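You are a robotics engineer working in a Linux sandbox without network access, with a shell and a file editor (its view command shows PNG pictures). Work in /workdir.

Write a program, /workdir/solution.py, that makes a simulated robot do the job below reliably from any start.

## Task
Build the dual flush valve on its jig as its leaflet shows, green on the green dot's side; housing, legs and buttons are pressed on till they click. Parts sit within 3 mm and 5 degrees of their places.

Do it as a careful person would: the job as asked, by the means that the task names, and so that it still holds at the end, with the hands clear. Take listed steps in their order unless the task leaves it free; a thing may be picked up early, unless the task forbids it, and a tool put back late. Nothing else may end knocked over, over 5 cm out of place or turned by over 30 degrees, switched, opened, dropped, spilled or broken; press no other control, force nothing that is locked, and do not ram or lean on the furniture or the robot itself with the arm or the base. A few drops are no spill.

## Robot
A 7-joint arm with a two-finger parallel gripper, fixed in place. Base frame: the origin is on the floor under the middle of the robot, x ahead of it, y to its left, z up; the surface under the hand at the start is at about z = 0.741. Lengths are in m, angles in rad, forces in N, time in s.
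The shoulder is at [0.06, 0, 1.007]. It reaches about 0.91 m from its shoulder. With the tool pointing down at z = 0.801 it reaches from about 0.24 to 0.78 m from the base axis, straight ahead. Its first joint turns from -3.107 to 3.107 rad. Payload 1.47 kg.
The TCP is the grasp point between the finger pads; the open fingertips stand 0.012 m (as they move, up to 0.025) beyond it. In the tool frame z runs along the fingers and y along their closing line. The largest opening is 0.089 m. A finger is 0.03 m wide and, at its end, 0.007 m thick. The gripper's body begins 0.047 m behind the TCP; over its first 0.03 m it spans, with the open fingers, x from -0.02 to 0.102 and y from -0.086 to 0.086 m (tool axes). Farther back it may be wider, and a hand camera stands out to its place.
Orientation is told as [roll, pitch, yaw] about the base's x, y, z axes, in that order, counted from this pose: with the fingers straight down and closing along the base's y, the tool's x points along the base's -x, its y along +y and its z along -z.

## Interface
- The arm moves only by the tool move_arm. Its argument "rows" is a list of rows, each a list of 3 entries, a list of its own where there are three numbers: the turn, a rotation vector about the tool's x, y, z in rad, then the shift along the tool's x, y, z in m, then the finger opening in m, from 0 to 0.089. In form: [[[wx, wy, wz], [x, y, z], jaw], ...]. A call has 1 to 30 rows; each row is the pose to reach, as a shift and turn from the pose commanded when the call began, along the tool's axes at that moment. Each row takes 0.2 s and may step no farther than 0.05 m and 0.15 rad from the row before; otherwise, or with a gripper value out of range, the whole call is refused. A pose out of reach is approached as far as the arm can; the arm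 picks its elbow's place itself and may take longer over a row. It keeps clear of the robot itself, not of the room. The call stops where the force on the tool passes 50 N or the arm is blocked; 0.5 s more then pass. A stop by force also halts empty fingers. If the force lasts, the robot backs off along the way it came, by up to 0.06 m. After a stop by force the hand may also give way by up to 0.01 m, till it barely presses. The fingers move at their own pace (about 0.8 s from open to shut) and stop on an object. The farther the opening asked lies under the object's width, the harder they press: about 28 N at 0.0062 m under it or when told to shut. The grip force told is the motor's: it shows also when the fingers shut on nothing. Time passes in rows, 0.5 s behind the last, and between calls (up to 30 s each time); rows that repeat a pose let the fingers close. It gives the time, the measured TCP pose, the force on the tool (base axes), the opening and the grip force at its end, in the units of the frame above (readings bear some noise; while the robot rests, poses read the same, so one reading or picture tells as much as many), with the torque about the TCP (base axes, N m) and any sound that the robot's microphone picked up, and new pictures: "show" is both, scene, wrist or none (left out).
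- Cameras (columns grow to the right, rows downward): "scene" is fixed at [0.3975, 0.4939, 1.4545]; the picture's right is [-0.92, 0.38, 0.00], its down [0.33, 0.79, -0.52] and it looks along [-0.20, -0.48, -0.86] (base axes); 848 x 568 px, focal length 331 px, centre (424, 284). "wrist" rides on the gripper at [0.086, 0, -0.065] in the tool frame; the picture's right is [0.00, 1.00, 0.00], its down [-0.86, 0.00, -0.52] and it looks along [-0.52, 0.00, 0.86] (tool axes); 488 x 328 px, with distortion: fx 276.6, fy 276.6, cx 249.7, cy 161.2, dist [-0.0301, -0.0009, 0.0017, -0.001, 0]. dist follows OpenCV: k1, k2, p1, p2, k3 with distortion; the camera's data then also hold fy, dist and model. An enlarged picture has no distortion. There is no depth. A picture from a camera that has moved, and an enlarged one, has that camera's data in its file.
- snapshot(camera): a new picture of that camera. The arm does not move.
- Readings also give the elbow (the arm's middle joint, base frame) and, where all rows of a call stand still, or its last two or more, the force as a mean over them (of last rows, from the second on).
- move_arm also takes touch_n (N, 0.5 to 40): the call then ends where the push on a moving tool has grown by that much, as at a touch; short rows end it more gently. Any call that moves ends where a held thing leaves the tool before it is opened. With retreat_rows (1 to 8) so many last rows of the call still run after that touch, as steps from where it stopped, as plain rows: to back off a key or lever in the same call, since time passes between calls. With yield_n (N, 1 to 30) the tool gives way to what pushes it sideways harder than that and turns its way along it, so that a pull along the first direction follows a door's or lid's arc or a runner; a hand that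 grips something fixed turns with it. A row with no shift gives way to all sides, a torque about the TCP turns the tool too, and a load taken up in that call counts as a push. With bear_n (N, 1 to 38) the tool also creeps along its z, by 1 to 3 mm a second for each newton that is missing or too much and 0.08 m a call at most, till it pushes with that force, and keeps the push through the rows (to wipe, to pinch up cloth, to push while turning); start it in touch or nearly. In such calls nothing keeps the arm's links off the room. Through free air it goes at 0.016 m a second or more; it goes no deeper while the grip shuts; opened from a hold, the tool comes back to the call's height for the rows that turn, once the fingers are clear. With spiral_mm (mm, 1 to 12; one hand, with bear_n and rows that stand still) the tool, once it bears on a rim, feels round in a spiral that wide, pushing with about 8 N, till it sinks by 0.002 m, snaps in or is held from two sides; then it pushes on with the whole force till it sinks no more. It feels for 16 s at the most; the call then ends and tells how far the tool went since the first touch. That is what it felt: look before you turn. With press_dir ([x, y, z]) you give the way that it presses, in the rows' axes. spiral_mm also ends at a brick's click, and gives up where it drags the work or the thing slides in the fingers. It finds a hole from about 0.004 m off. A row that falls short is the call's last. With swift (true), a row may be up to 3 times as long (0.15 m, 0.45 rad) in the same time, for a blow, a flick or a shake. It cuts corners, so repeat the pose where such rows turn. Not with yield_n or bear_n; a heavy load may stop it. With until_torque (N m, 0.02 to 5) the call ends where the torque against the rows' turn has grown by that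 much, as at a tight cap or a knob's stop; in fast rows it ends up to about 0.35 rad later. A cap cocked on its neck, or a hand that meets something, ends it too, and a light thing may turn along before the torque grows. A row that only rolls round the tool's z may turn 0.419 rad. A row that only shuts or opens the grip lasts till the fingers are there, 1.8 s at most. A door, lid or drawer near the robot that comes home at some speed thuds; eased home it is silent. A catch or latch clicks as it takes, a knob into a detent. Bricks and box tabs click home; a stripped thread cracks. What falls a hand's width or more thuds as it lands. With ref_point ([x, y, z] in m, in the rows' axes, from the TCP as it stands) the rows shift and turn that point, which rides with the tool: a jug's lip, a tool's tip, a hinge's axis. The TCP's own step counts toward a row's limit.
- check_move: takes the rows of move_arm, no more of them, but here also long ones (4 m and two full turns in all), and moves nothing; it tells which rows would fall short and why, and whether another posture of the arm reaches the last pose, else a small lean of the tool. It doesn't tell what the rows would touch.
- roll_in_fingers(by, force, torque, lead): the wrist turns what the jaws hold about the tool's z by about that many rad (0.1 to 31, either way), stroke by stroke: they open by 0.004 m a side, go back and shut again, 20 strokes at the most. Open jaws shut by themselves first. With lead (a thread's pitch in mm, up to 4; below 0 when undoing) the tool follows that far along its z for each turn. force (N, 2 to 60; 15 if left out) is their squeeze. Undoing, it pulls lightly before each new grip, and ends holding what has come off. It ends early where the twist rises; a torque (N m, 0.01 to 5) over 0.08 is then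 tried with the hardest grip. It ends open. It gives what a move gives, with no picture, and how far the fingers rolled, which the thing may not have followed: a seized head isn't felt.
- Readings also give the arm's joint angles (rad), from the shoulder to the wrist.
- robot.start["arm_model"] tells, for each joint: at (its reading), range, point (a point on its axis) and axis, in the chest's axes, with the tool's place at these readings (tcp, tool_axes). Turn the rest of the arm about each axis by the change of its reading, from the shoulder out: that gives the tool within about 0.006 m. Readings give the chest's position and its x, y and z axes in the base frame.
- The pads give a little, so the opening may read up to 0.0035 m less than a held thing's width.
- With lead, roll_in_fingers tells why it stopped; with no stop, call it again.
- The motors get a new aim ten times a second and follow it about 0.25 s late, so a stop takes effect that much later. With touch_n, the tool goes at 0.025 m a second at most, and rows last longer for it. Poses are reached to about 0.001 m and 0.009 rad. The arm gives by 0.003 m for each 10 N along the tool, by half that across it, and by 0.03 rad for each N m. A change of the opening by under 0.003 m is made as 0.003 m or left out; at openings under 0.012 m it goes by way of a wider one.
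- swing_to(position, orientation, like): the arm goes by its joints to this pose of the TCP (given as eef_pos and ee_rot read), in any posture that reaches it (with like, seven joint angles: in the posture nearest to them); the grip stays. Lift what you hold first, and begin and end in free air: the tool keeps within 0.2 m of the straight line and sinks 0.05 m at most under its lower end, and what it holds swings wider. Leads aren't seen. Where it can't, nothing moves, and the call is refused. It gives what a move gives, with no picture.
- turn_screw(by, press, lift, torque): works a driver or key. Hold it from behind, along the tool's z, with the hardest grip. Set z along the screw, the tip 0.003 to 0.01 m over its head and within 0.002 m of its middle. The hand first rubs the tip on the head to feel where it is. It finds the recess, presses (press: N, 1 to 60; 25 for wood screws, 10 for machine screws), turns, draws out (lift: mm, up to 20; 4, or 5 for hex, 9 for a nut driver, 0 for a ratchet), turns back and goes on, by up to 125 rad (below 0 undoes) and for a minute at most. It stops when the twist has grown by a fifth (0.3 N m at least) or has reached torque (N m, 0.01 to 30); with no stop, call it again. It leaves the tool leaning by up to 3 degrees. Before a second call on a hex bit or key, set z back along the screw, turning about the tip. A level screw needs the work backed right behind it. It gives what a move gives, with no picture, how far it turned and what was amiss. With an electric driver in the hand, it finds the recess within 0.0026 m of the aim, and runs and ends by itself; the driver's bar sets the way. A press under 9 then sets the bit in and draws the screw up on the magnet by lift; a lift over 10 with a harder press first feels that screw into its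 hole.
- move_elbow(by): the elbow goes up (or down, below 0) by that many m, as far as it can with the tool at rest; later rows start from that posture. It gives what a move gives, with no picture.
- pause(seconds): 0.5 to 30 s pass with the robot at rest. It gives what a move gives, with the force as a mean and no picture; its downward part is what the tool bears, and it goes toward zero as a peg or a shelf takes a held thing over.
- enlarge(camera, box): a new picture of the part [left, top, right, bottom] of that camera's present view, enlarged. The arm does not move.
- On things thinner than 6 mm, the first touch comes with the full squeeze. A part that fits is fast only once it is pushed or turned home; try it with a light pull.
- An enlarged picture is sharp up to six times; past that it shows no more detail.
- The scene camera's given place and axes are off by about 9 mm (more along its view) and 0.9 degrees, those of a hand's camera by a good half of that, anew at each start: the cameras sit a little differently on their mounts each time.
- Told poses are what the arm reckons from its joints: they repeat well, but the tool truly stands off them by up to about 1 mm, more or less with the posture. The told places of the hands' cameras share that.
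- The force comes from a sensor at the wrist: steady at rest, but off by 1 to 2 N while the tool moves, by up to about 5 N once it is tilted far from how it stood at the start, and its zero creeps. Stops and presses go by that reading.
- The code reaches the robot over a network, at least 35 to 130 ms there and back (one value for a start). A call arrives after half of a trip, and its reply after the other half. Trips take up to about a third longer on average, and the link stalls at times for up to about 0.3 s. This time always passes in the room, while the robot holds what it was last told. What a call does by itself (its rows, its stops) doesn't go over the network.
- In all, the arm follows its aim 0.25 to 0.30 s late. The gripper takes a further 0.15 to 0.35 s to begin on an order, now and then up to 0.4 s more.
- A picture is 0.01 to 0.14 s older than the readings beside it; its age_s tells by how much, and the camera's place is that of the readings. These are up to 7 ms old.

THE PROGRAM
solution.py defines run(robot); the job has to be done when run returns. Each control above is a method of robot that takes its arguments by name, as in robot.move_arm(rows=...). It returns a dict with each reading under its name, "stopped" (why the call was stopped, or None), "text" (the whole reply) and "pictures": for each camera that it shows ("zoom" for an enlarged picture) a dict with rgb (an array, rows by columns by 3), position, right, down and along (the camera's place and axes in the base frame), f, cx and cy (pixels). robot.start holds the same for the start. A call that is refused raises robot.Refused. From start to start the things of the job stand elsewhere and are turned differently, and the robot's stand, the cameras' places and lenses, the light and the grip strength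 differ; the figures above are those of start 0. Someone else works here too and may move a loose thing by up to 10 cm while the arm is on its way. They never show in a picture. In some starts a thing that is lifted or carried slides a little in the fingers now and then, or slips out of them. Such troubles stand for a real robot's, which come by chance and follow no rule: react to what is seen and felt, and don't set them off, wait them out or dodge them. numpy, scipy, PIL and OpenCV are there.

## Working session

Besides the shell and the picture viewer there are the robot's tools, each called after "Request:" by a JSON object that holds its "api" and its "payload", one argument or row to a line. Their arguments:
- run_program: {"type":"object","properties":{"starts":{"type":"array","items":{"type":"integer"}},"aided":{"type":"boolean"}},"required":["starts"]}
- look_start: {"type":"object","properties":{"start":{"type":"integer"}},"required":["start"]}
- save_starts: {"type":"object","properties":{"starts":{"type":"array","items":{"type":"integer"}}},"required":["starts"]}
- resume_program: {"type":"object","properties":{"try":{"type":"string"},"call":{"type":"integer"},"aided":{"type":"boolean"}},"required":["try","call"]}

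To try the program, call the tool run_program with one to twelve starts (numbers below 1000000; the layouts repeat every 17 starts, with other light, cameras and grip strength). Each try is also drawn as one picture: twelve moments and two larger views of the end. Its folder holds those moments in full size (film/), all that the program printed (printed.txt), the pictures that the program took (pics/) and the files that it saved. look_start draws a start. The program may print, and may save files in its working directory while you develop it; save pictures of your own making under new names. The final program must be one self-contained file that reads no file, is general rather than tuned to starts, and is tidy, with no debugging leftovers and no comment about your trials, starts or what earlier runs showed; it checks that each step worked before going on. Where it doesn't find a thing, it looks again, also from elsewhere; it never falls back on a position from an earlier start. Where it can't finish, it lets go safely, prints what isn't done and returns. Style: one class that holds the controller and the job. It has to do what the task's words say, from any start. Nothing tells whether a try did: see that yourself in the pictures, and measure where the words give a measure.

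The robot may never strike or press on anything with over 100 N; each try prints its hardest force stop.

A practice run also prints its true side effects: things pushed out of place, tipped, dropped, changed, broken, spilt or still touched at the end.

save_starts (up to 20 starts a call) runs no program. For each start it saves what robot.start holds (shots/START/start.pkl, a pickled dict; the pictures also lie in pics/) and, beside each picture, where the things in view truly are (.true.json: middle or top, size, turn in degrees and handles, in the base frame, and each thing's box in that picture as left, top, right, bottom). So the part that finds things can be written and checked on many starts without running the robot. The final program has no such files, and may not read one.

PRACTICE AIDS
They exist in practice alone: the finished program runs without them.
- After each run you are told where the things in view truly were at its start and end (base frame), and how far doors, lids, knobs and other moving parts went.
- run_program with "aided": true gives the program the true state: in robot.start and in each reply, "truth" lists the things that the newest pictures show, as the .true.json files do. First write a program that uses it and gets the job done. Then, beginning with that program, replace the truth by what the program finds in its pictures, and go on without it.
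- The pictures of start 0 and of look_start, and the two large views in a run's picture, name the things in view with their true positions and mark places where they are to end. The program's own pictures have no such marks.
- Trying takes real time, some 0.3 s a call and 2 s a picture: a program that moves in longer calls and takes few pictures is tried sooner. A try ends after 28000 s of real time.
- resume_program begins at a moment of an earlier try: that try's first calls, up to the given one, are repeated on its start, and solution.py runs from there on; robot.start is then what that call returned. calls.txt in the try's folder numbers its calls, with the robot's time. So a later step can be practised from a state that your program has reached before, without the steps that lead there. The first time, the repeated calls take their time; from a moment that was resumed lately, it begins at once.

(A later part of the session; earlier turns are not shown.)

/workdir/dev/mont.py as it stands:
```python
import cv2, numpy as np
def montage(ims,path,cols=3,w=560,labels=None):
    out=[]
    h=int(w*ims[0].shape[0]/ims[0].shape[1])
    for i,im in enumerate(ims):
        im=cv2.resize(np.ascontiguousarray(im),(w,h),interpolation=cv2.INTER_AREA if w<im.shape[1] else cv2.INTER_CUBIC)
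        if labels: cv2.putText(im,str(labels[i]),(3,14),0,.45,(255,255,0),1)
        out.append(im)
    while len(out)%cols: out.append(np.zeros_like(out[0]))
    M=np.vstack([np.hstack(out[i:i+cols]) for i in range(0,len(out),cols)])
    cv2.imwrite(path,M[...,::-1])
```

View /workdir/dev/a.png

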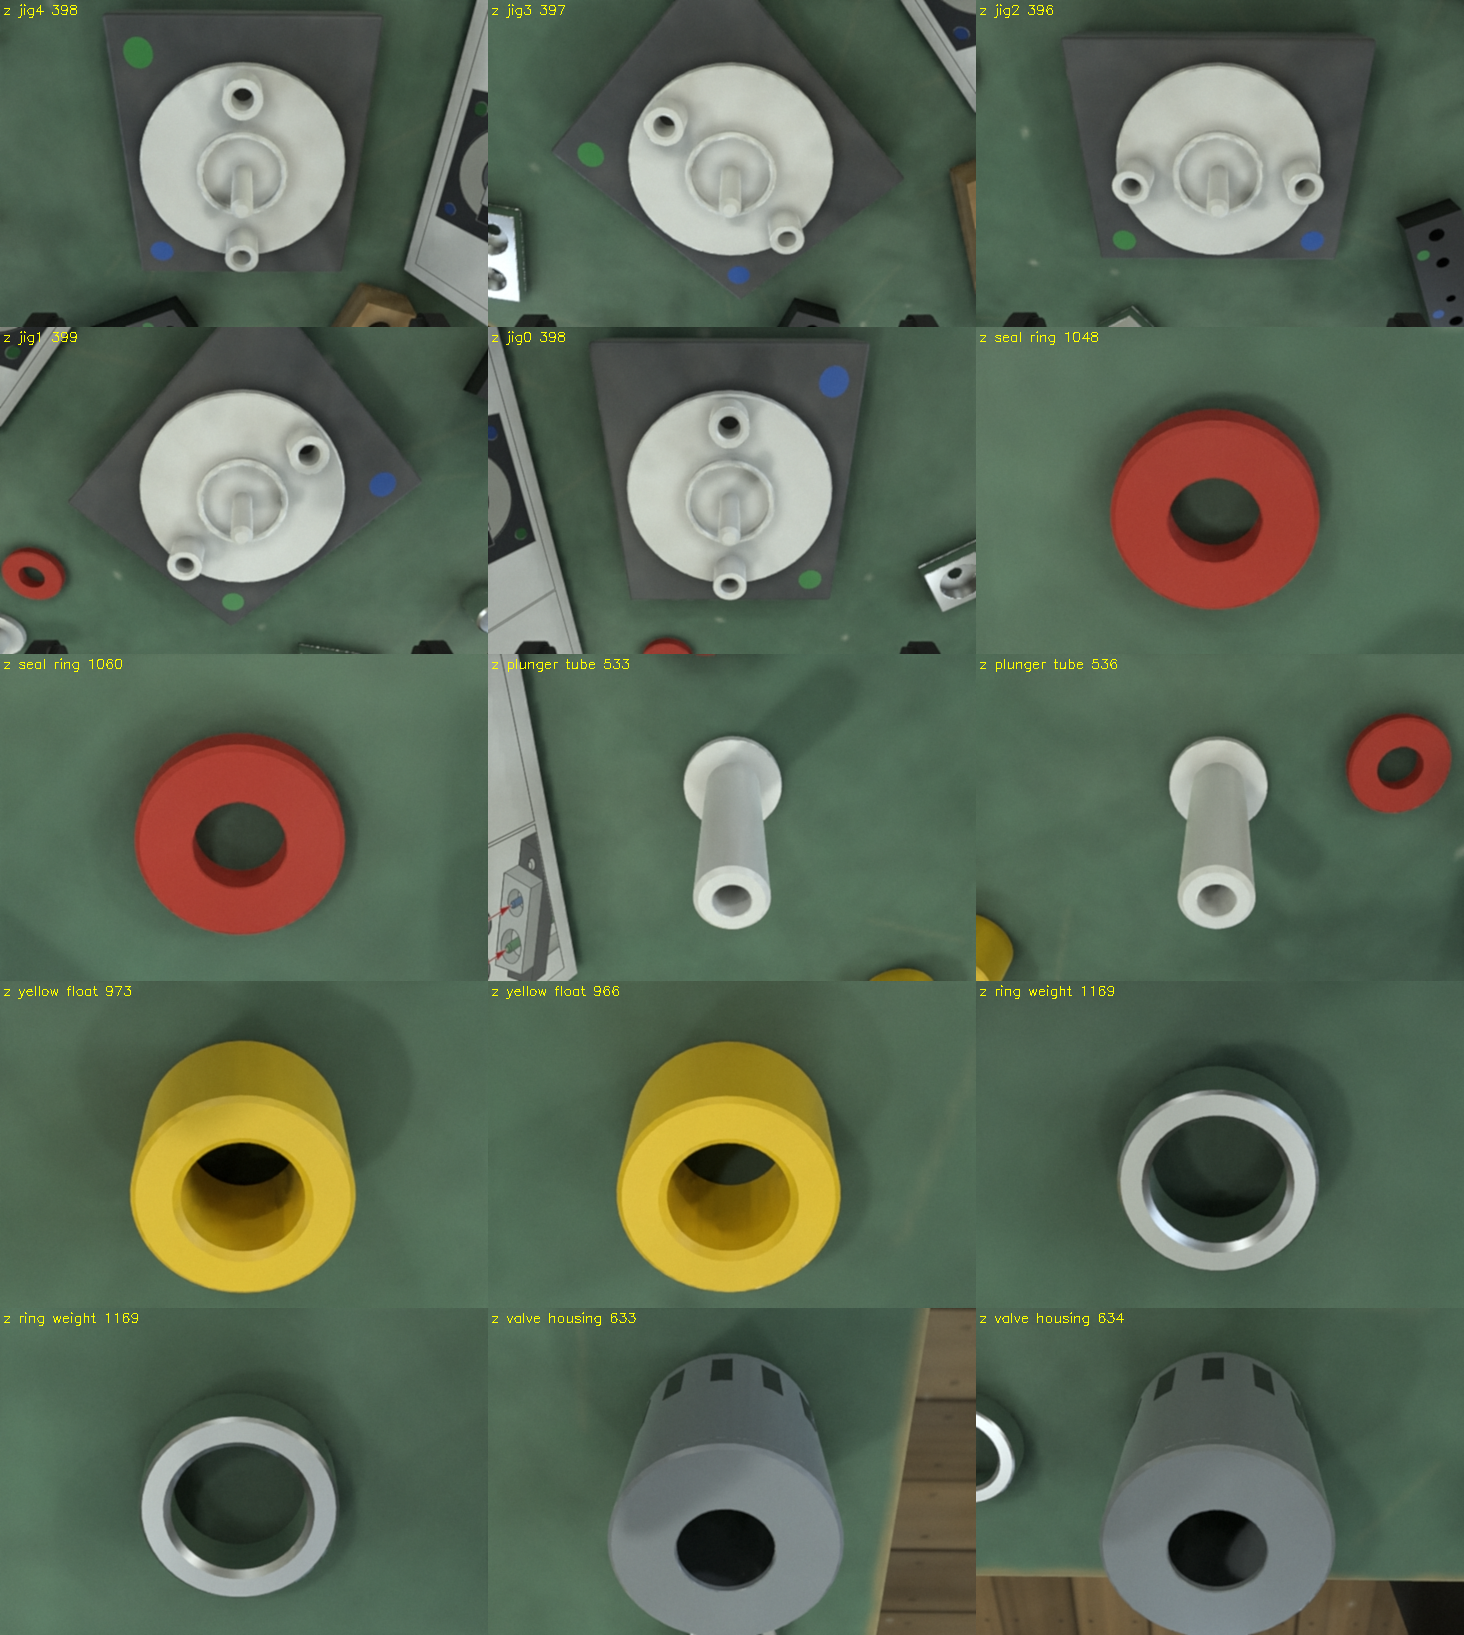

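View /workdir/dev/b.png

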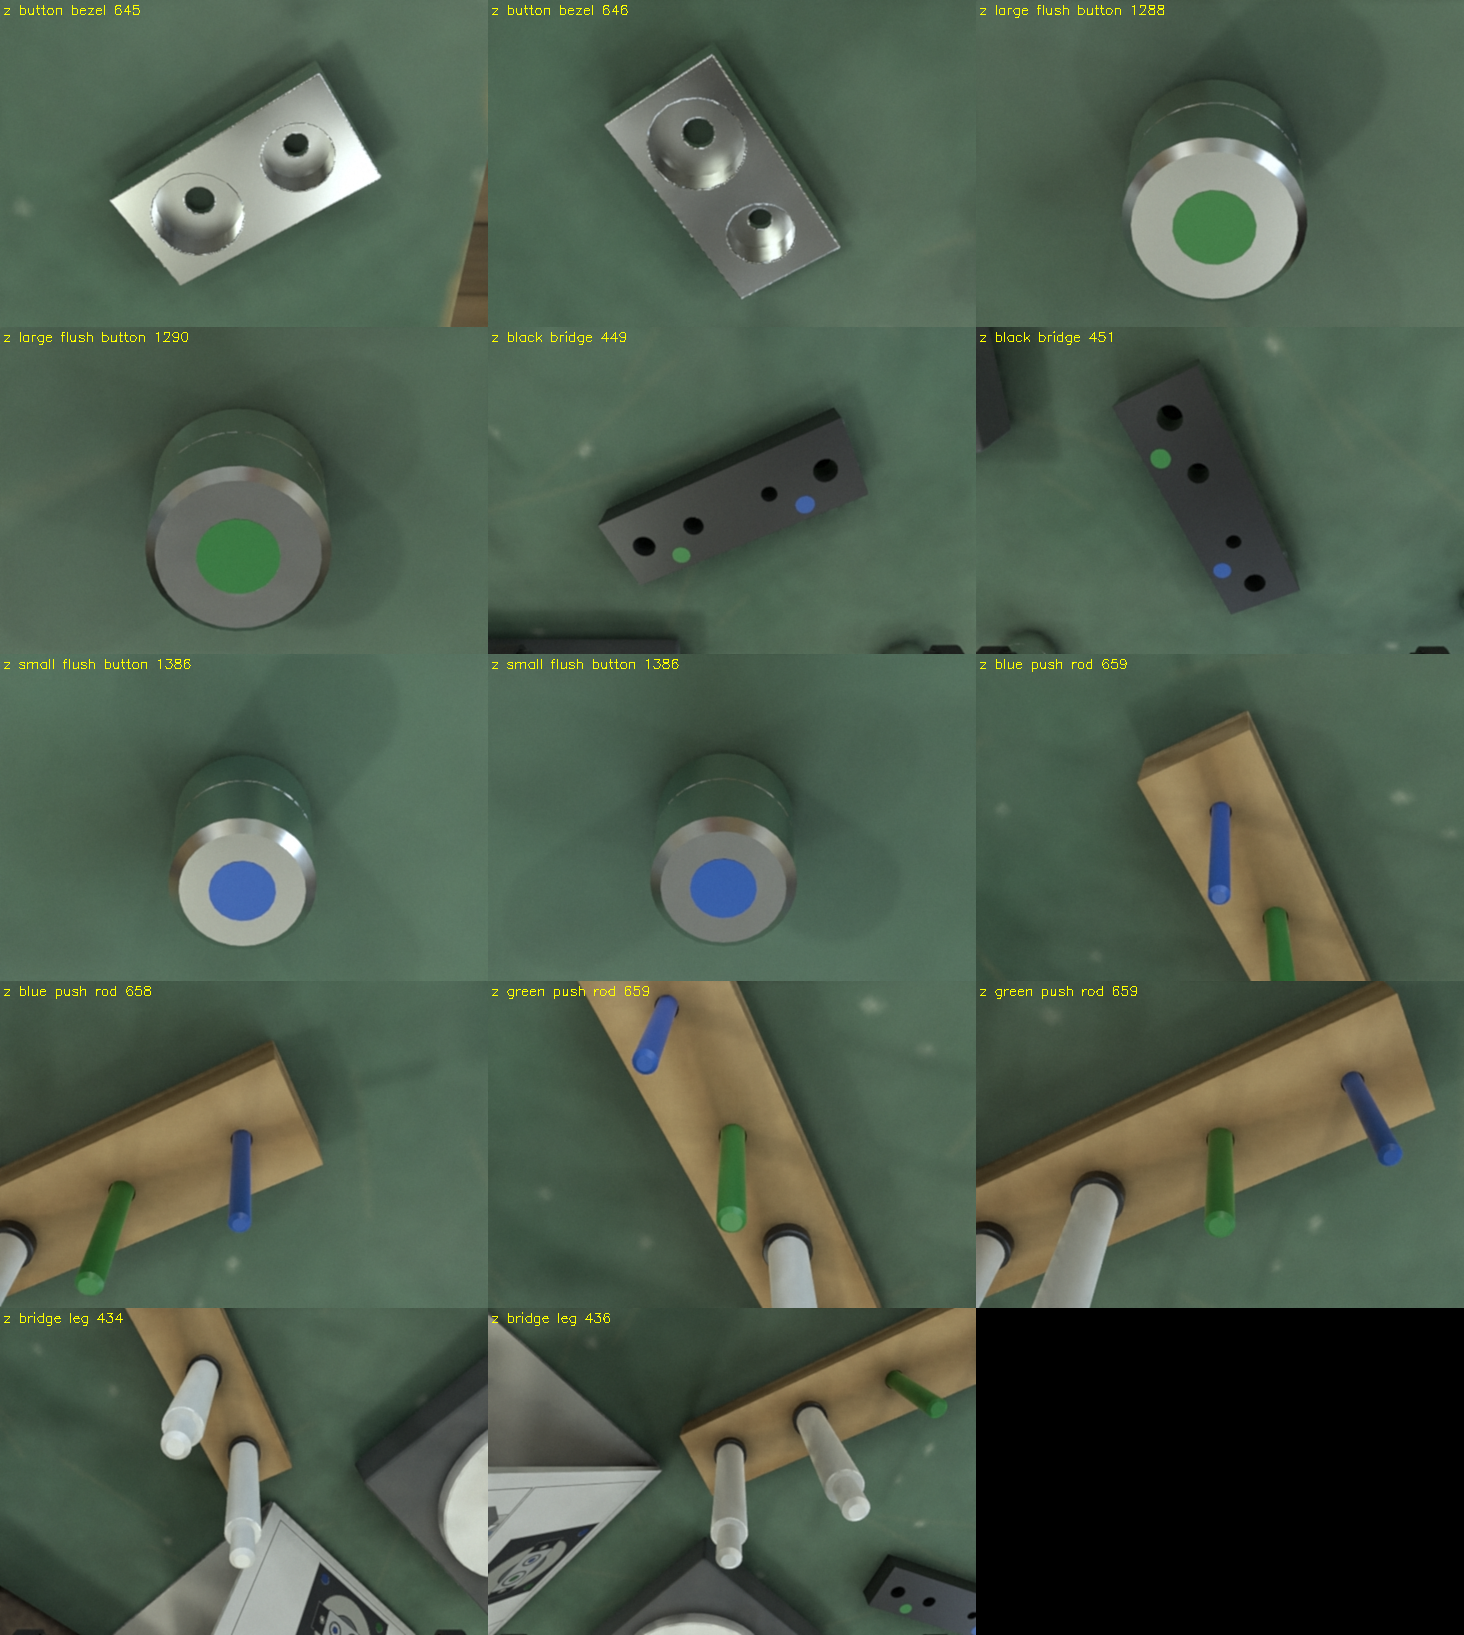

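View /workdir/dev/c.png

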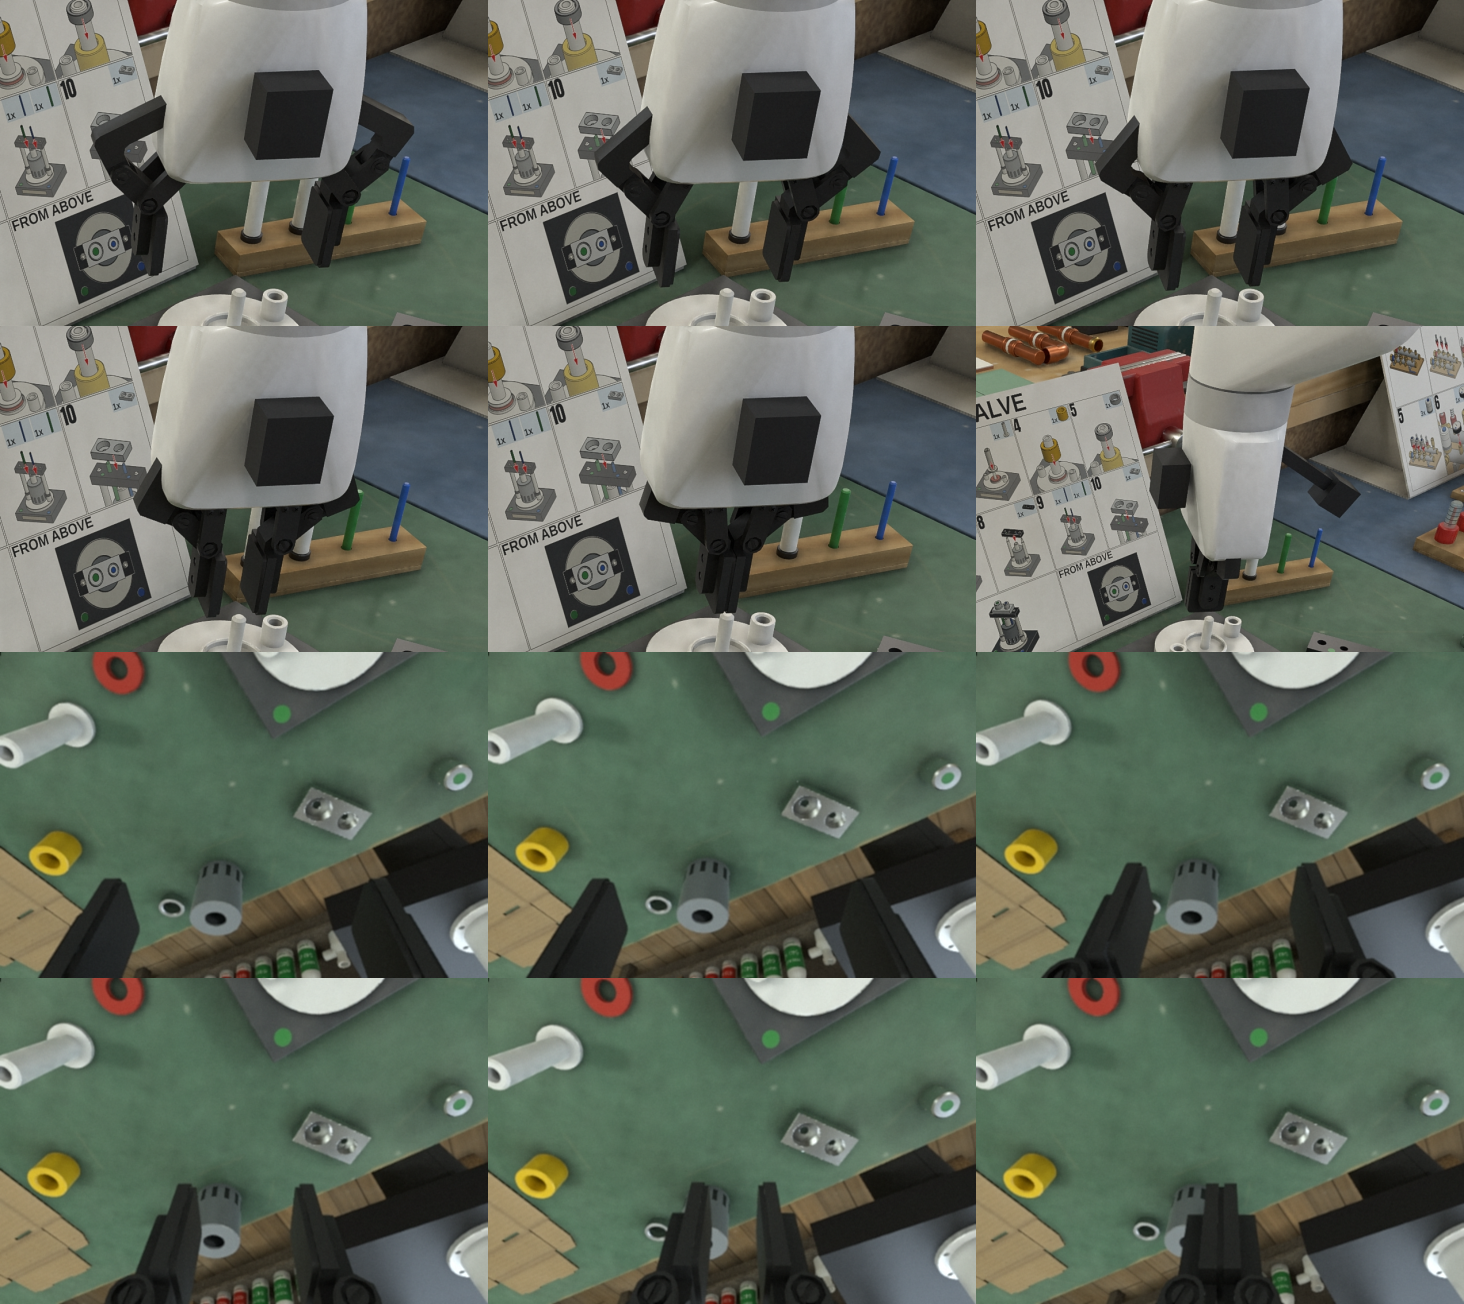

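```bash
cd /workdir/dev; cat > t1.py <<'E'
import pickle,numpy as np
from scipy.spatial.transform import Rotation as Rot
np.set_printoptions(precision=2,suppress=True,linewidth=160)
R0=np.diag([-1.,1,-1])
L=pickle.load(open('../runs/003_start6/log.pkl','rb'))
A=[];prev=None;D=[]
for t,r in L:
    p=r.get('pictures',{})
    if 'wrist' in p:
        w=p['wrist'];C=np.c_[w['right'],w['down'],w['along']]
        R=Rot.from_euler('xyz',r['ee_rot']).as_matrix()@R0
        A.append(np.r_[R.T@(w['position']-r['eef_pos']),Rot.from_matrix(R.T@C).as_rotvec()]*1000);prev=w
    if 'zoom' in p and 'fing' not in t:
        w=p['zoom'];D.append(np.r_[w['position']-prev['position'],w['along']-prev['along']]*1000)
A=np.array(A);print(A.mean(0),A.std(0));print(np.array(D).std(0),np.abs(D).max(0))
print([r['ee_rot'] for t,r in L[1:14] if 'ee_rot' in r])
print([ (r['grip_width'],r['eef_pos']) for t,r in L if t=='p'])
for s in range(17):
    r=pickle.load(open(f'../shots/{s}/start.pkl','rb'));w=r['pictures']['wrist'];C=np.c_[w['right'],w['down'],w['along']]
    R=Rot.from_euler('xyz',r['ee_rot']).as_matrix()@R0
    print(s,R.T@(w['position']-r['eef_pos'])*1000,Rot.from_matrix(R.T@C).as_rotvec()*1000,w['cx'],w['cy'],w['dist']*100)
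print([x for t,r in L for x in r.get('truth',[]) if x['name']=='leaflet'][0])
print([k for k in L[3][1]])
E
python3 t1.py
```

```text
[  86.21    0.67  -64.92 -426.15 -426.51 1526.68] [0.12 0.12 0.17 1.41 1.08 0.71]
[0.08 0.07 0.06 0.14 0.2  0.07] [0.3 0.2 0.1 0.3 1.  0.2]
[[-0.005, -0.003, 2.583], [0.002, -0.005, -1.494], [-0.003, 0.0, -1.505], [-0.003, 0.0, -1.505], [0.009, 0.002, -1.494], [-0.002, -0.005, -2.293], [-0.002, -0.007, -2.281], [-0.004, 0.002, -2.285], [0.009, 0.005, -2.294], [0.0, -0.005, -3.069], [-0.005, 0.002, -3.065]]
[(0.0888, [0.4577, 0.197, 0.9386]), (0.06, [0.4577, 0.197, 0.9386]), (0.04, [0.4579, 0.1967, 0.9385]), (0.02, [0.458, 0.1967, 0.9385]), (0.0, [0.4581, 0.1966, 0.9385])]
0 [ 85.9   0.6 -64.8] [-427.09 -426.22 1527.68] 249.7 161.2 [-3.01 -0.09  0.17 -0.1   0.  ]
1 [ 86.     0.73 -64.9 ] [-425.91 -427.44 1528.09] 249.7 161.2 [-3.01 -0.09  0.17 -0.1   0.  ]
2 [ 86.07   0.3  -65.07] [-423.16 -423.64 1529.38] 249.7 161.2 [-3.01 -0.09  0.17 -0.1   0.  ]
3 [ 86.2   0.8 -64.7] [-424.88 -426.76 1527.36] 249.7 161.2 [-3.01 -0.09  0.17 -0.1   0.  ]
4 [ 86.3   0.8 -64.9] [-426.98 -427.4  1526.05] 249.7 161.2 [-3.01 -0.09  0.17 -0.1   0.  ]
5 [ 86.4    0.83 -64.8 ] [-427.05 -426.12 1526.63] 249.7 161.2 [-3.01 -0.09  0.17 -0.1   0.  ]
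6 [ 86.    0.6 -65.1] [-427.32 -423.33 1527.52] 249.7 161.2 [-3.01 -0.09  0.17 -0.1   0.  ]
7 [ 83.9    0.67 -61.5 ] [-423.66 -422.85 1528.88] 249.7 161.2 [-3.01 -0.09  0.17 -0.1   0.  ]
8 [ 86.1   0.7 -64.9] [-425.91 -425.27 1528.3 ] 249.7 161.2 [-3.01 -0.09  0.17 -0.1   0.  ]
9 [ 86.     0.77 -65.1 ] [-422.81 -426.53 1528.98] 249.7 161.2 [-3.01 -0.09  0.17 -0.1   0.  ]
10 [ 86.3    0.99 -65.2 ] [-425.33 -426.04 1527.6 ] 249.7 161.2 [-3.01 -0.09  0.17 -0.1   0.  ]
11 [ 86.    1.  -64.8] [-425.49 -426.93 1529.15] 249.7 161.2 [-3.01 -0.09  0.17 -0.1   0.  ]
12 [ 86.2    1.07 -65.1 ] [-425.09 -424.96 1527.64] 249.7 161.2 [-3.01 -0.09  0.17 -0.1   0.  ]
13 [ 86.07   0.43 -64.96] [-426.98 -425.23 1528.25] 249.7 161.2 [-3.01 -0.09  0.17 -0.1   0.  ]
14 [ 86.3    0.63 -65.2 ] [-427.39 -427.13 1527.27] 249.7 161.2 [-3.01 -0.09  0.17 -0.1   0.  ]
15 [ 86.03   0.88 -65.33] [-425.7  -425.74 1529.02] 249.7 161.2 [-3.01 -0.09  0.17 -0.1   0.  ]
16 [ 86.3   0.9 -65.1] [-424.76 -426.49 1528.88] 249.7 161.2 [-3.01 -0.09  0.17 -0.1   0.  ]
{'name': 'leaflet', 'centre': [0.744, 0.228, 0.873], 'size': [0.42, 0.193, 0.265], 'yaw': -87.0, 'tilt': 0, 'foot_top_z': [0.74, 1.006]}
['stopped', 'text', 'time_s', 'eef_pos', 'ee_rot', 'wrist_force', 'ft_torque', 'grip_width', 'grasp_force', 'joint angles', 'elbow', "joints allow a turn about the tool's z of", 'chest position', 'chest axes', 'truth', 'pictures']
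```

```bash
cd /workdir/dev; cat > meas.py <<'E'
import pickle,numpy as np,cv2
from types import SimpleNamespace as NS
from scipy.spatial.transform import Rotation as Rot
from scipy.optimize import least_squares
from scipy import ndimage as ndi
from mont import montage
np.set_printoptions(precision=2,suppress=True,linewidth=160)
def mkview(w):
    return NS(rgb=w['rgb'],img=cv2.GaussianBlur(w['rgb'].astype(np.float32),(0,0),.7),p=np.array(w['position'])*1000,R=Rot.from_matrix(np.c_[w['right'],w['down'],w['along']]).as_matrix(),f=w['f'],c=np.array([w['cx'],w['cy']])-.5)
def proj(v,X,h):
    R=v.R@Rot.from_rotvec(h[3:]/1000).as_matrix();p=v.p+v.R@h[:3]
    Y=(X-p)@R
    return Y[...,:2]/Y[...,2:]*v.f+v.c,Y[...,2]
def samp(img,uv):
    return cv2.remap(img,uv[...,0].astype(np.float32),uv[...,1].astype(np.float32),cv2.INTER_CUBIC,borderMode=cv2.BORDER_REPLICATE)
A=np.linspace(0,2*np.pi,60,endpoint=False);U=np.c_[np.cos(A),np.sin(A),0*A];TT=np.c_[-np.sin(A),np.cos(A),0*A]
def match(v,c,h,win):
    X=c[:3]+c[3]*U;uv,d=proj(v,X,h);t=proj(v,X+.1*TT,h)[0]-uv;t/=np.linalg.norm(t,axis=1)[:,None];n=np.c_[t[:,1],-t[:,0]]
    w=max(2,win*v.f/d.mean());s=np.arange(-w-1,w+1.01,.25)
    pr=samp(v.img,uv[:,None]+s[None,:,None]*n[:,None]);g=np.linalg.norm(pr[:,4:]-pr[:,:-4],axis=2);s=s[2:-2]
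    k=g.argmax(1);ok=(k>0)&(k<len(s)-1)&(g.max(1)>3)
    return ok,uv+s[k][:,None]*n,n
if __name__=='__main__':
    L=pickle.load(open('../runs/003_start6/log.pkl','rb'))
    Z=[(t[2:],mkview(r['pictures']['zoom'])) for t,r in L if 'zoom' in r.get('pictures',{})]
    T={}
    for t in L[0][1]['truth']:T.setdefault(t['name'],t)
    pts={'g':[(138,52),(590-488,155),(1124-976,240),(233,601-327),(810-488,579-327)],'b':[(161,251),(738-488,275),(1312-976,241),(383,484-327),(833-488,381-327)],
     's1':[(242,99),(664-488,126),(1130-976,187),(184,565-327),(730-488,585-327)],'s2':[(241,258),(786-488,239),(1305-976,188),(309,455-327),(729-488,427-327)],'pin':[(241,208),(729-488,208),(1217-976,208),(241,535-327),(729-488,535-327)]}
    def res(x):
        h=x[:6];o=[h[:3]/30,h[3:]/30]
        for i,(k,P) in enumerate(pts.items()):
            for j in range(5):o.append(proj(Z[j][1],x[6+3*i:9+3*i],h)[0]-P[j])
        for j,n,uv in ((17,'large flush button',(1214-976,227)),(18,'large flush button',(238,556-327)),(21,'small flush button',(242,890-654)),(22,'small flush button',(723-488,888-654))):
            o.append((proj(Z[j][1],np.r_[T[n]['centre'][:2],T[n]['foot_top_z'][1]]*1000,h)[0]-uv)/8)
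        return np.concatenate(o)
    x=least_squares(res,np.r_[np.zeros(6),np.tile([537,96,790],5)]).x
    h=x[:6];print(h,x[6:].reshape(-1,3),res(x).std())
    P=x[6:].reshape(-1,3);c=(P[2]+P[3])/2
    C=[('g',np.r_[P[0],6],range(5)),('b',np.r_[P[1],6],range(5)),('s1',np.r_[P[2],5],range(5)),('s2',np.r_[P[3],5],range(5)),('disc',np.r_[c[:2],P[0][2]+5,47],range(5))]
    for n,r,js in (('large flush button',6,(17,18)),('small flush button',4.5,(21,22)),('valve housing',11.5,(13,14)),('plunger tube',5.3,(7,8))):
        C.append((n,np.r_[np.r_[T[n]['centre'][:2],T[n]['foot_top_z'][1]]*1000,r],js))
    for win in (3,2,1,.7,.7):
        M=[(i,j)+match(Z[j][1],c,h,win*(3 if n=='disc' and win>1 else 1)) for i,(n,c,js) in enumerate(C) for j in js]
        def res(x):
            h=x[:6];o=[h[:3]/30,h[3:]/30]
            for i,j,ok,q,n in M:
                c=x[6+4*i:10+4*i];uv,d=proj(Z[j][1],c[:3]+c[3]*U,h);o.append((((uv-q)*n).sum(1)*d/Z[j][1].f)[ok])
            o.append([x[6+4*5+2]-764,x[6+4*6+2]-764])
            return np.concatenate(o)
        s=least_squares(res,np.r_[h,np.concatenate([c for n,c,js in C])],loss='soft_l1',f_scale=.2);x=s.x;h=x[:6]
        C=[(n,x[6+4*i:10+4*i],js) for i,(n,c,js) in enumerate(C)]
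        print(win,h,np.median(np.abs(s.fun)))
    for n,c,js in C:print(n,c,T.get(n,{}).get('centre'))
    pickle.dump((h,C),open('h6.pkl','wb'))
E
python3 meas.py
```

```text
[ 1.26 -1.83 -7.25  8.6  -1.53 -0.05] [[481.09 153.44 767.56]
 [488.65  32.34 767.67]
 [534.34 141.03 795.55]
 [539.77  51.2  795.66]
 [537.04  96.05 817.28]] 0.2893509776504879
3 [ -0.05  -7.52 116.09  10.19  -1.18  -9.45] 0.22203241072541954
2 [ -0.52  -9.82 166.69  31.75  -1.57 -37.98] 0.27565599308586775
1 [ -0.41 -10.1  176.76  58.02 -29.7   -2.61] 0.24961307075372788
0.7 [ -0.59  -9.33 180.51 207.68 -31.19  12.92] 0.20817729032018495
0.7 [ -0.73  -8.9  181.19 263.58 -90.31 218.59] 0.22063769903261557
g [535.89  96.82 811.31   0.02] None
b [535.16  94.67 809.36   0.04] None
s1 [536.83  96.17 813.03   0.05] None
s2 [536.52  95.17 812.34   0.06] None
disc [536.62  95.79 811.68   0.83] None
large flush button [348.15  28.17 763.97   0.05] [0.349, 0.027, 0.752]
small flush button [ 404.71 -211.45  764.04    0.02] [0.405, -0.212, 0.752]
valve housing [333.03 305.35 768.85   0.  ] [0.333, 0.305, 0.773]
plunger tube [563.81 325.49 789.82   0.  ] [0.564, 0.325, 0.783]
```

```bash
cd /workdir/dev; sed -i 's|\*d/Z\[j\]\[1\].f)\[ok\])|*200/Z[j][1].f)[ok])|; s|P\[0\]\[2\]+5,47|P[0][2]+7,55|; s|win\*(3 if n==.disc. and win>1 else 1)|win|; s|for win in (3,2,1,.7,.7)|for win in (2,1.5,1,.7,.7)|' meas.py; python3 meas.py
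cat > meas2.py <<'E'
from meas import *
L=pickle.load(open('../runs/003_start6/log.pkl','rb'))
Z=[(t[2:],mkview(r['pictures']['zoom'])) for t,r in L if 'zoom' in r.get('pictures',{})]
T={}
for t in L[0][1]['truth']:T.setdefault(t['name'],t)
h,C=pickle.load(open('h6.pkl','rb'))
def ortho(j,c,z,yaw,hx,hy,res):
    x,y=np.meshgrid(np.arange(-hx,hx,res),np.arange(hy,-hy,-res));a=np.radians(yaw)
    X=np.stack([c[0]+x*np.cos(a)-y*np.sin(a),c[1]+x*np.sin(a)+y*np.cos(a),z+0*x],-1)
    return samp(Z[j][1].rgb,proj(Z[j][1],X,h)[0])
def circ(js,c,fixz=True,wins=(1,.5,.3)):
    c=np.array(c,float)
    for win in wins:
        M=[(j,)+match(Z[j][1],c,h,win) for j in js]
        z=c[2]
        def res(x):
            return np.concatenate([(((proj(Z[j][1],x[:3]+x[3]*U,h)[0]-q)*n).sum(1))[ok] for j,ok,q,n in M]+[[(x[2]-z)*(100 if fixz else .01)]])
        c=least_squares(res,c,loss='cauchy',f_scale=.4).x
    return c
def hough(js,c,rs,zs,top=10,half=None):
    H=np.zeros((len(zs),len(rs)))
    for j in js:
        v=Z[j][1]
        d=v.p[:2]-c[:2];d/=np.linalg.norm(d);f=U[:,:2]@d
        u=U if half is None else U[f*half>-.2]
        for i,z in enumerate(zs):
            X=np.r_[c[:2],z]+rs[:,None,None]*u[None]
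            g=np.linalg.norm(samp(v.img,proj(v,X+.08*u,h)[0])-samp(v.img,proj(v,X-.08*u,h)[0]),axis=2)
            H[i]+=np.sqrt(g).mean(1)/len(js)
    m=(H==ndi.maximum_filter(H,5));o=sorted([(H[i,k],rs[k],zs[i]-740) for i,k in zip(*np.nonzero(m))],reverse=True)[:top]
    print('   ',' '.join(f'r{r:.1f}z{z:.1f}({s:.1f})' for s,r,z in o))
if __name__=='__main__':
  for n,j,r in (('seal ring',5,8.6),('plunger tube',7,5.4),('yellow float',9,20.5),('ring weight',11,12.5),('valve housing',13,11.5),('large flush button',17,6),('small flush button',21,4.5),('blue push rod',23,2.8),('green push rod',25,3.8),('bridge leg',27,4.8)):
    t=T[n];z=t['foot_top_z'][1]*1000
    for jj in (j,j+1):
        c=circ([jj],np.r_[np.array(t['centre'][:2])*1000,z-(1 if n in('yellow float','blue push rod','green push rod','bridge leg') else 0),r]);print(n,c,t['centre'])
        hough([jj],c,np.arange(1,t['size'][0]*500+2,.1),np.arange(z-4,z+1,.1),6)
  c=[x for n,x,js in C if n=='disc'][0]
  print('jig');hough(range(5),c,np.arange(50,60,.1),np.arange(765,780,.2),5);hough(range(5),c,np.arange(18,27,.1),np.arange(772,790,.2),6);hough(range(5),c,np.arange(2,8,.1),np.arange(812,824,.2),4)
  for k in ('s1','s2'): hough(range(5),[x for n,x,js in C if n==k][0],np.arange(3,13,.1),np.arange(790,800,.2),5)
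  ims=[ortho(2,c,767.5,-86,100,75,.25),ortho(19,[454,-71],756,-151,66.66,50,1/6),ortho(15,[362,148],753,-143,50,37.5,1/8),ortho(24,[628,-97],763,-106,100,75,.25)]
  montage(ims,'a.png',2,800)
E
python3 meas2.py
```

```text
[ 1.26 -1.83 -7.25  8.6  -1.53 -0.05] [[481.09 153.44 767.56]
 [488.65  32.34 767.67]
 [534.34 141.03 795.55]
 [539.77  51.2  795.66]
 [537.04  96.05 817.28]] 0.2893509776504879
2 [  0.59  -1.83 -15.95   5.06   1.74  -2.38] 0.07313980376763535
1.5 [  0.6   -1.38 -15.21   7.47   1.58  -1.81] 0.08093474190698921
1 [  0.58  -1.46 -16.13   6.87   1.72  -1.91] 0.08960202777214796
0.7 [  0.57  -1.45 -16.59   6.83   1.78  -2.1 ] 0.10590479708727114
0.7 [  0.56  -1.51 -16.16   6.65   1.8   -1.97] 0.09980385911767559
g [478.82 155.78 766.93   7.67] None
b [486.9   29.7  766.69   7.71] None
s1 [534.18 142.92 795.76   5.32] None
s2 [540.2   49.46 795.54   5.31] None
disc [537.12  96.25 776.03  59.06] None
large flush button [349.1   27.29 763.95   6.62] [0.349, 0.027, 0.752]
small flush button [ 404.42 -211.27  764.06    4.92] [0.405, -0.212, 0.752]
valve housing [333.59 304.67 808.11  12.6 ] [0.333, 0.305, 0.773]
plunger tube [563.4  325.24 828.02   6.04] [0.564, 0.325, 0.783]
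seal ring [578.33 253.5  748.     9.65] [0.578, 0.254, 0.744]
    r9.7z8.0(4.4) r21.4z7.3(3.4) r21.4z7.0(3.4) r9.1z6.4(2.8) r8.2z4.1(2.7) r8.9z5.8(2.7)
seal ring [578.98 254.07 748.     9.63] [0.578, 0.254, 0.744]
    r9.6z8.1(4.6) r21.4z7.1(3.6) r20.6z8.9(2.9) r8.2z4.0(2.8) r8.7z5.2(2.7) r8.9z5.6(2.7)
plunger tube [563.82 325.08 825.     4.21] [0.564, 0.325, 0.783]
    r4.3z85.6(3.6) r1.2z81.1(3.0) r2.9z83.6(3.0) r2.7z83.3(3.0) r12.8z85.9(3.0) r2.2z82.5(2.9)
plunger tube [563.28 324.79 825.     4.45] [0.564, 0.325, 0.783]
    r12.1z85.9(4.3) r5.2z85.9(3.2) r4.6z84.9(3.2) r2.0z81.0(2.9) r3.7z83.6(2.9) r3.1z82.6(2.7)
yellow float [466.5  443.91 769.    22.16] [0.467, 0.443, 0.755]
    r12.8z27.0(5.9) r22.1z29.0(3.6) r13.9z29.9(3.2) r14.5z28.6(3.1) r21.1z30.9(2.4) r11.4z29.6(2.3)
yellow float [465.57 443.05 769.    22.14] [0.467, 0.443, 0.755]
    r12.8z26.9(5.7) r22.1z29.0(3.9) r13.9z29.7(3.3) r14.5z28.6(3.2) r22.4z26.0(1.9) r10.7z30.7(1.9)
ring weight [325.91 384.07 752.    12.5 ] [0.326, 0.385, 0.746]
    r18.2z12.3(6.4) r12.9z11.0(5.9) r13.8z12.9(5.6) r17.8z12.9(5.3) r12.5z12.0(5.1) r12.0z8.7(3.0)
ring weight [326.94 385.4  752.    12.49] [0.326, 0.385, 0.746]
    r18.2z12.2(5.7) r17.7z12.9(5.6) r13.8z12.9(5.6) r12.9z11.0(5.3) r12.5z12.0(5.2) r16.7z8.1(3.0)
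valve housing [332.75 305.4  805.    11.31] [0.333, 0.305, 0.773]
    r12.0z65.9(3.3) r13.2z65.9(2.5) r13.5z65.8(2.5) r13.5z65.4(2.5) r13.9z64.5(2.4) r14.3z63.9(2.2)
valve housing [330.9  304.66 805.    13.21] [0.333, 0.305, 0.773]
    r13.2z65.0(5.1) r12.8z63.9(4.3) r11.5z61.7(2.2) r15.0z62.5(1.7) r11.4z65.5(1.6) r15.6z61.6(1.5)
large flush button [349.15  27.22 764.     6.62] [0.349, 0.027, 0.752]
    r6.6z24.0(6.9) r13.1z23.9(6.8) r14.5z21.5(5.0) r14.7z22.2(4.8) r5.0z20.4(2.3) r8.4z20.6(1.9)
large flush button [349.09  27.34 764.     6.64] [0.349, 0.027, 0.752]
    r14.7z22.2(4.7) r13.1z24.0(4.7) r6.6z24.0(4.0) r14.5z21.6(3.8) r7.5z22.2(1.8) r5.6z21.5(1.8)
small flush button [ 404.49 -211.32  764.      4.92] [0.405, -0.212, 0.752]
    r9.3z23.9(6.7) r4.9z24.0(6.6) r10.6z21.4(4.9) r10.9z22.2(4.4) r3.4z20.6(2.4) r3.1z20.0(2.3)
small flush button [ 404.3  -211.2   764.      4.91] [0.405, -0.212, 0.752]
    r4.9z24.0(5.1) r9.3z23.9(4.5) r10.9z22.2(4.2) r10.6z21.4(3.7) r11.9z24.7(2.0) r3.1z20.0(2.0)
blue push rod [ 609.25 -162.89  817.      3.27] [0.609, -0.164, 0.782]
    r3.3z77.0(4.2) r2.2z78.9(3.1) r4.2z78.9(2.6) r1.3z76.8(1.2)
blue push rod [ 608.41 -162.82  817.      3.35] [0.609, -0.164, 0.782]
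    r3.4z77.0(3.1) r2.3z78.9(2.5) r2.0z74.4(1.7) r1.2z76.3(1.3) r1.0z74.9(1.3)
green push rod [ 621.56 -118.83  817.      4.42] [0.622, -0.119, 0.782]
    r4.4z76.9(3.6) r3.1z78.3(2.9) r3.2z78.9(2.9) r5.3z75.4(2.4) r5.6z74.9(2.3) r1.3z74.5(1.2)
green push rod [ 620.6  -118.63  817.      4.4 ] [0.622, -0.119, 0.782]
    r4.4z77.1(2.3) r3.1z78.5(2.0) r3.1z74.4(1.6) r1.2z74.0(1.2) r1.6z74.6(1.2) r1.6z75.1(1.2)
bridge leg [647.1  -29.67 867.     5.01] [0.646, -0.031, 0.808]
    r5.0z127.0(3.5) r3.2z128.9(2.4) r3.8z124.7(1.8) r9.7z124.2(1.5) r9.8z124.9(1.5) r9.4z124.9(1.4)
bridge leg [644.68 -29.56 867.     5.15] [0.646, -0.031, 0.808]
    r5.1z126.9(4.7) r3.6z128.9(3.0) r2.2z126.9(1.5) r1.0z124.0(1.4) r1.0z124.4(1.4) r6.9z127.8(1.3)
jig
    r58.8z36.6(4.3) r52.9z39.8(0.7) r50.6z39.6(0.7) r53.7z38.8(0.7) r50.1z25.6(0.6)
    r22.5z41.2(2.4) r25.9z41.8(2.2) r24.5z36.6(2.1) r25.4z39.4(1.9) r23.9z46.0(1.8) r21.9z38.8(1.7)
    r5.5z78.4(2.0) r3.4z81.2(1.7) r5.8z75.6(1.7) r2.1z72.0(1.3)
    r5.3z55.6(4.4) r9.8z57.0(3.5) r8.4z59.8(2.4) r7.4z59.8(2.3) r3.2z59.4(1.9)
    r5.3z55.4(4.2) r9.8z56.6(3.0) r7.2z59.8(2.2) r7.8z59.8(2.2) r8.4z59.8(2.1)
```

View /workdir/dev/a.png

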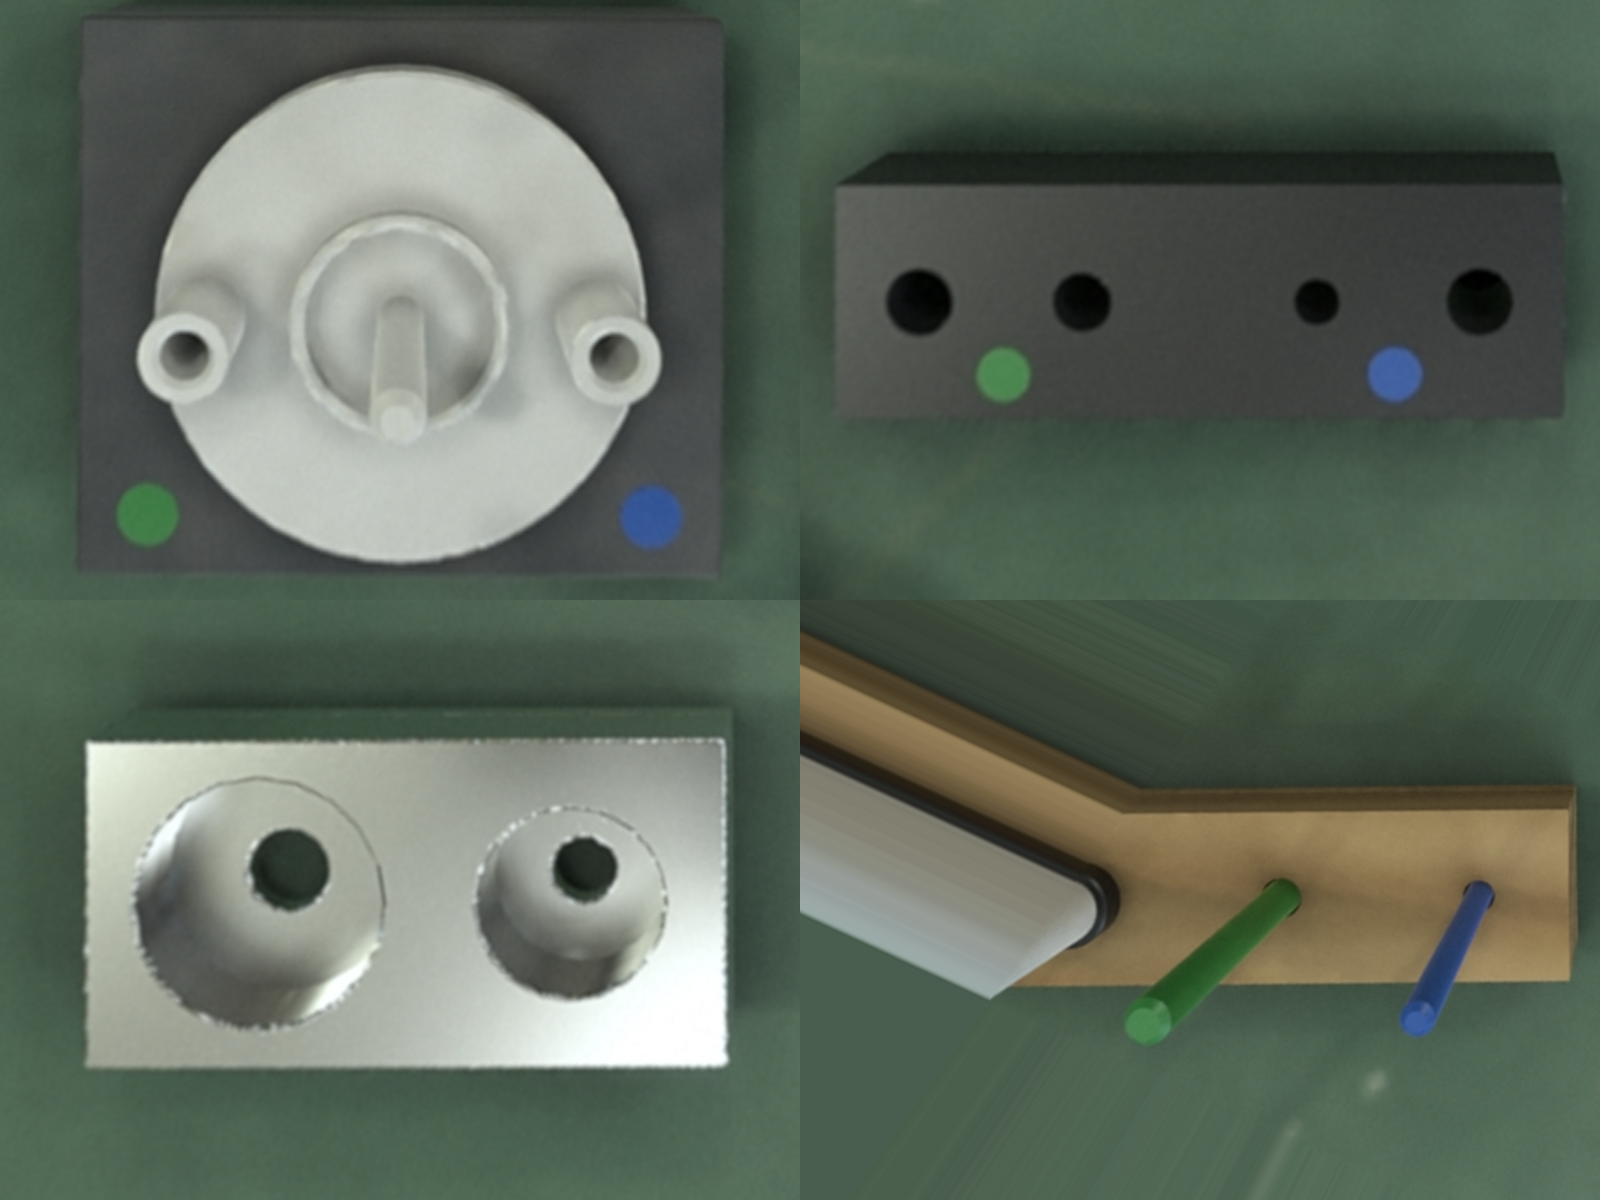

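```bash
cd /workdir/dev; sed -i 's|o.append(\[x\[6+4\*5+2\]-764,x\[6+4\*6+2\]-764\])|o.append(np.repeat([x[6+4*5+2]-764.2,x[6+4*6+2]-764.2,np.linalg.norm(x[6:9]-x[10:13])-118],30))|' meas.py; python3 meas.py | tail -10
sed -i "s|ortho(2,c,767.5|ortho(2,c,768|; s|np.arange(z-4,z+1,.1),6)|np.arange(z-4,z+2,.1),4)|; s|for jj in (j,j+1)|for jj in (j+1,)|; s|('plunger tube',7,5.4)|('plunger tube',7,5.5)|; s|('ring weight',11,12.5)|('ring weight',11,16)|; s|('valve housing',13,11.5)|('valve housing',13,11.9)|" meas2.py; python3 meas2.py
```

```text
0.7 [ 0.59 -1.95 -3.02  7.06  1.18 -1.7 ] 0.09994622748278063
g [482.64 151.86 769.96   7.17] None
b [490.13  34.09 769.71   7.2 ] None
s1 [534.36 139.81 796.9    4.97] None
s2 [539.94  52.53 796.68   4.97] None
disc [537.08  96.22 778.35  55.21] None
large flush button [349.07  27.33 764.18   6.19] [0.349, 0.027, 0.752]
small flush button [ 404.42 -211.3   764.22    4.6 ] [0.405, -0.212, 0.752]
valve housing [333.53 304.71 805.54  11.79] [0.333, 0.305, 0.773]
plunger tube [563.4  325.25 825.45   5.64] [0.564, 0.325, 0.783]
seal ring [578.28 254.05 748.     9.06] [0.578, 0.254, 0.744]
    r9.1z8.0(4.7) r20.3z7.3(4.3) r19.5z9.0(3.0) r7.6z4.0(3.0)
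plunger tube [563.24 325.12 825.     5.68] [0.564, 0.325, 0.783]
    r11.3z83.7(5.3) r5.7z85.0(5.2) r9.9z85.8(3.6) r5.0z83.6(3.4)
yellow float [466.48 443.09 769.    21.43] [0.467, 0.443, 0.755]
    r11.8z28.5(5.9) r21.4z29.1(5.5) r20.5z30.4(4.1) r12.9z31.1(3.5)
ring weight [325.62 385.33 752.    16.73] [0.326, 0.385, 0.746]
    r16.7z12.0(6.6) r13.1z12.0(6.5) r17.2z10.9(5.9) r12.2z9.7(5.4)
valve housing [332.76 304.79 805.    12.11] [0.333, 0.305, 0.773]
    r12.1z65.0(5.3) r11.7z63.9(4.5) r28.7z64.2(3.1) r27.8z65.4(2.6)
large flush button [348.92  27.39 764.     6.21] [0.349, 0.027, 0.752]
    r12.2z24.0(4.8) r13.8z22.3(4.7) r6.2z24.0(4.1) r13.5z21.6(3.9)
small flush button [ 404.22 -211.28  764.      4.6 ] [0.405, -0.212, 0.752]
    r4.6z24.0(5.2) r8.7z23.9(4.6) r10.2z22.3(4.3) r9.9z21.5(3.8)
blue push rod [ 608.74 -163.19  817.      3.11] [0.609, -0.164, 0.782]
    r3.2z77.0(3.2) r2.1z78.8(2.6) r1.4z74.0(1.8) r1.9z74.5(1.8)
green push rod [ 621.06 -118.93  817.      4.1 ] [0.622, -0.119, 0.782]
    r4.1z77.1(2.4) r2.9z78.4(2.0) r2.9z74.7(1.6) r2.5z74.0(1.6)
bridge leg [645.88 -30.57 867.     4.74] [0.646, -0.031, 0.808]
    r4.8z127.1(4.9) r3.1z129.6(3.9) r1.0z124.0(1.5) r6.3z127.7(1.4)
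jig
    r55.0z39.0(4.4) r57.7z34.4(2.2) r56.1z28.0(1.3) r57.5z27.0(1.3) r58.3z39.8(1.0)
    r21.0z43.4(2.5) r24.2z43.8(2.3) r22.9z39.0(2.2) r22.3z47.8(1.8) r23.7z37.6(1.8) r20.5z41.0(1.8)
    r5.2z78.0(2.1) r3.2z80.6(1.8) r5.5z76.0(1.7) r2.1z72.0(1.4)
    r4.9z56.8(4.5) r9.1z58.0(3.6) r9.6z50.0(1.7) r12.2z53.0(1.7) r11.5z50.0(1.7)
    r5.0z56.6(4.4) r9.2z57.8(3.2) r3.3z50.2(2.5) r11.5z53.4(1.8) r12.4z52.6(1.7)
```

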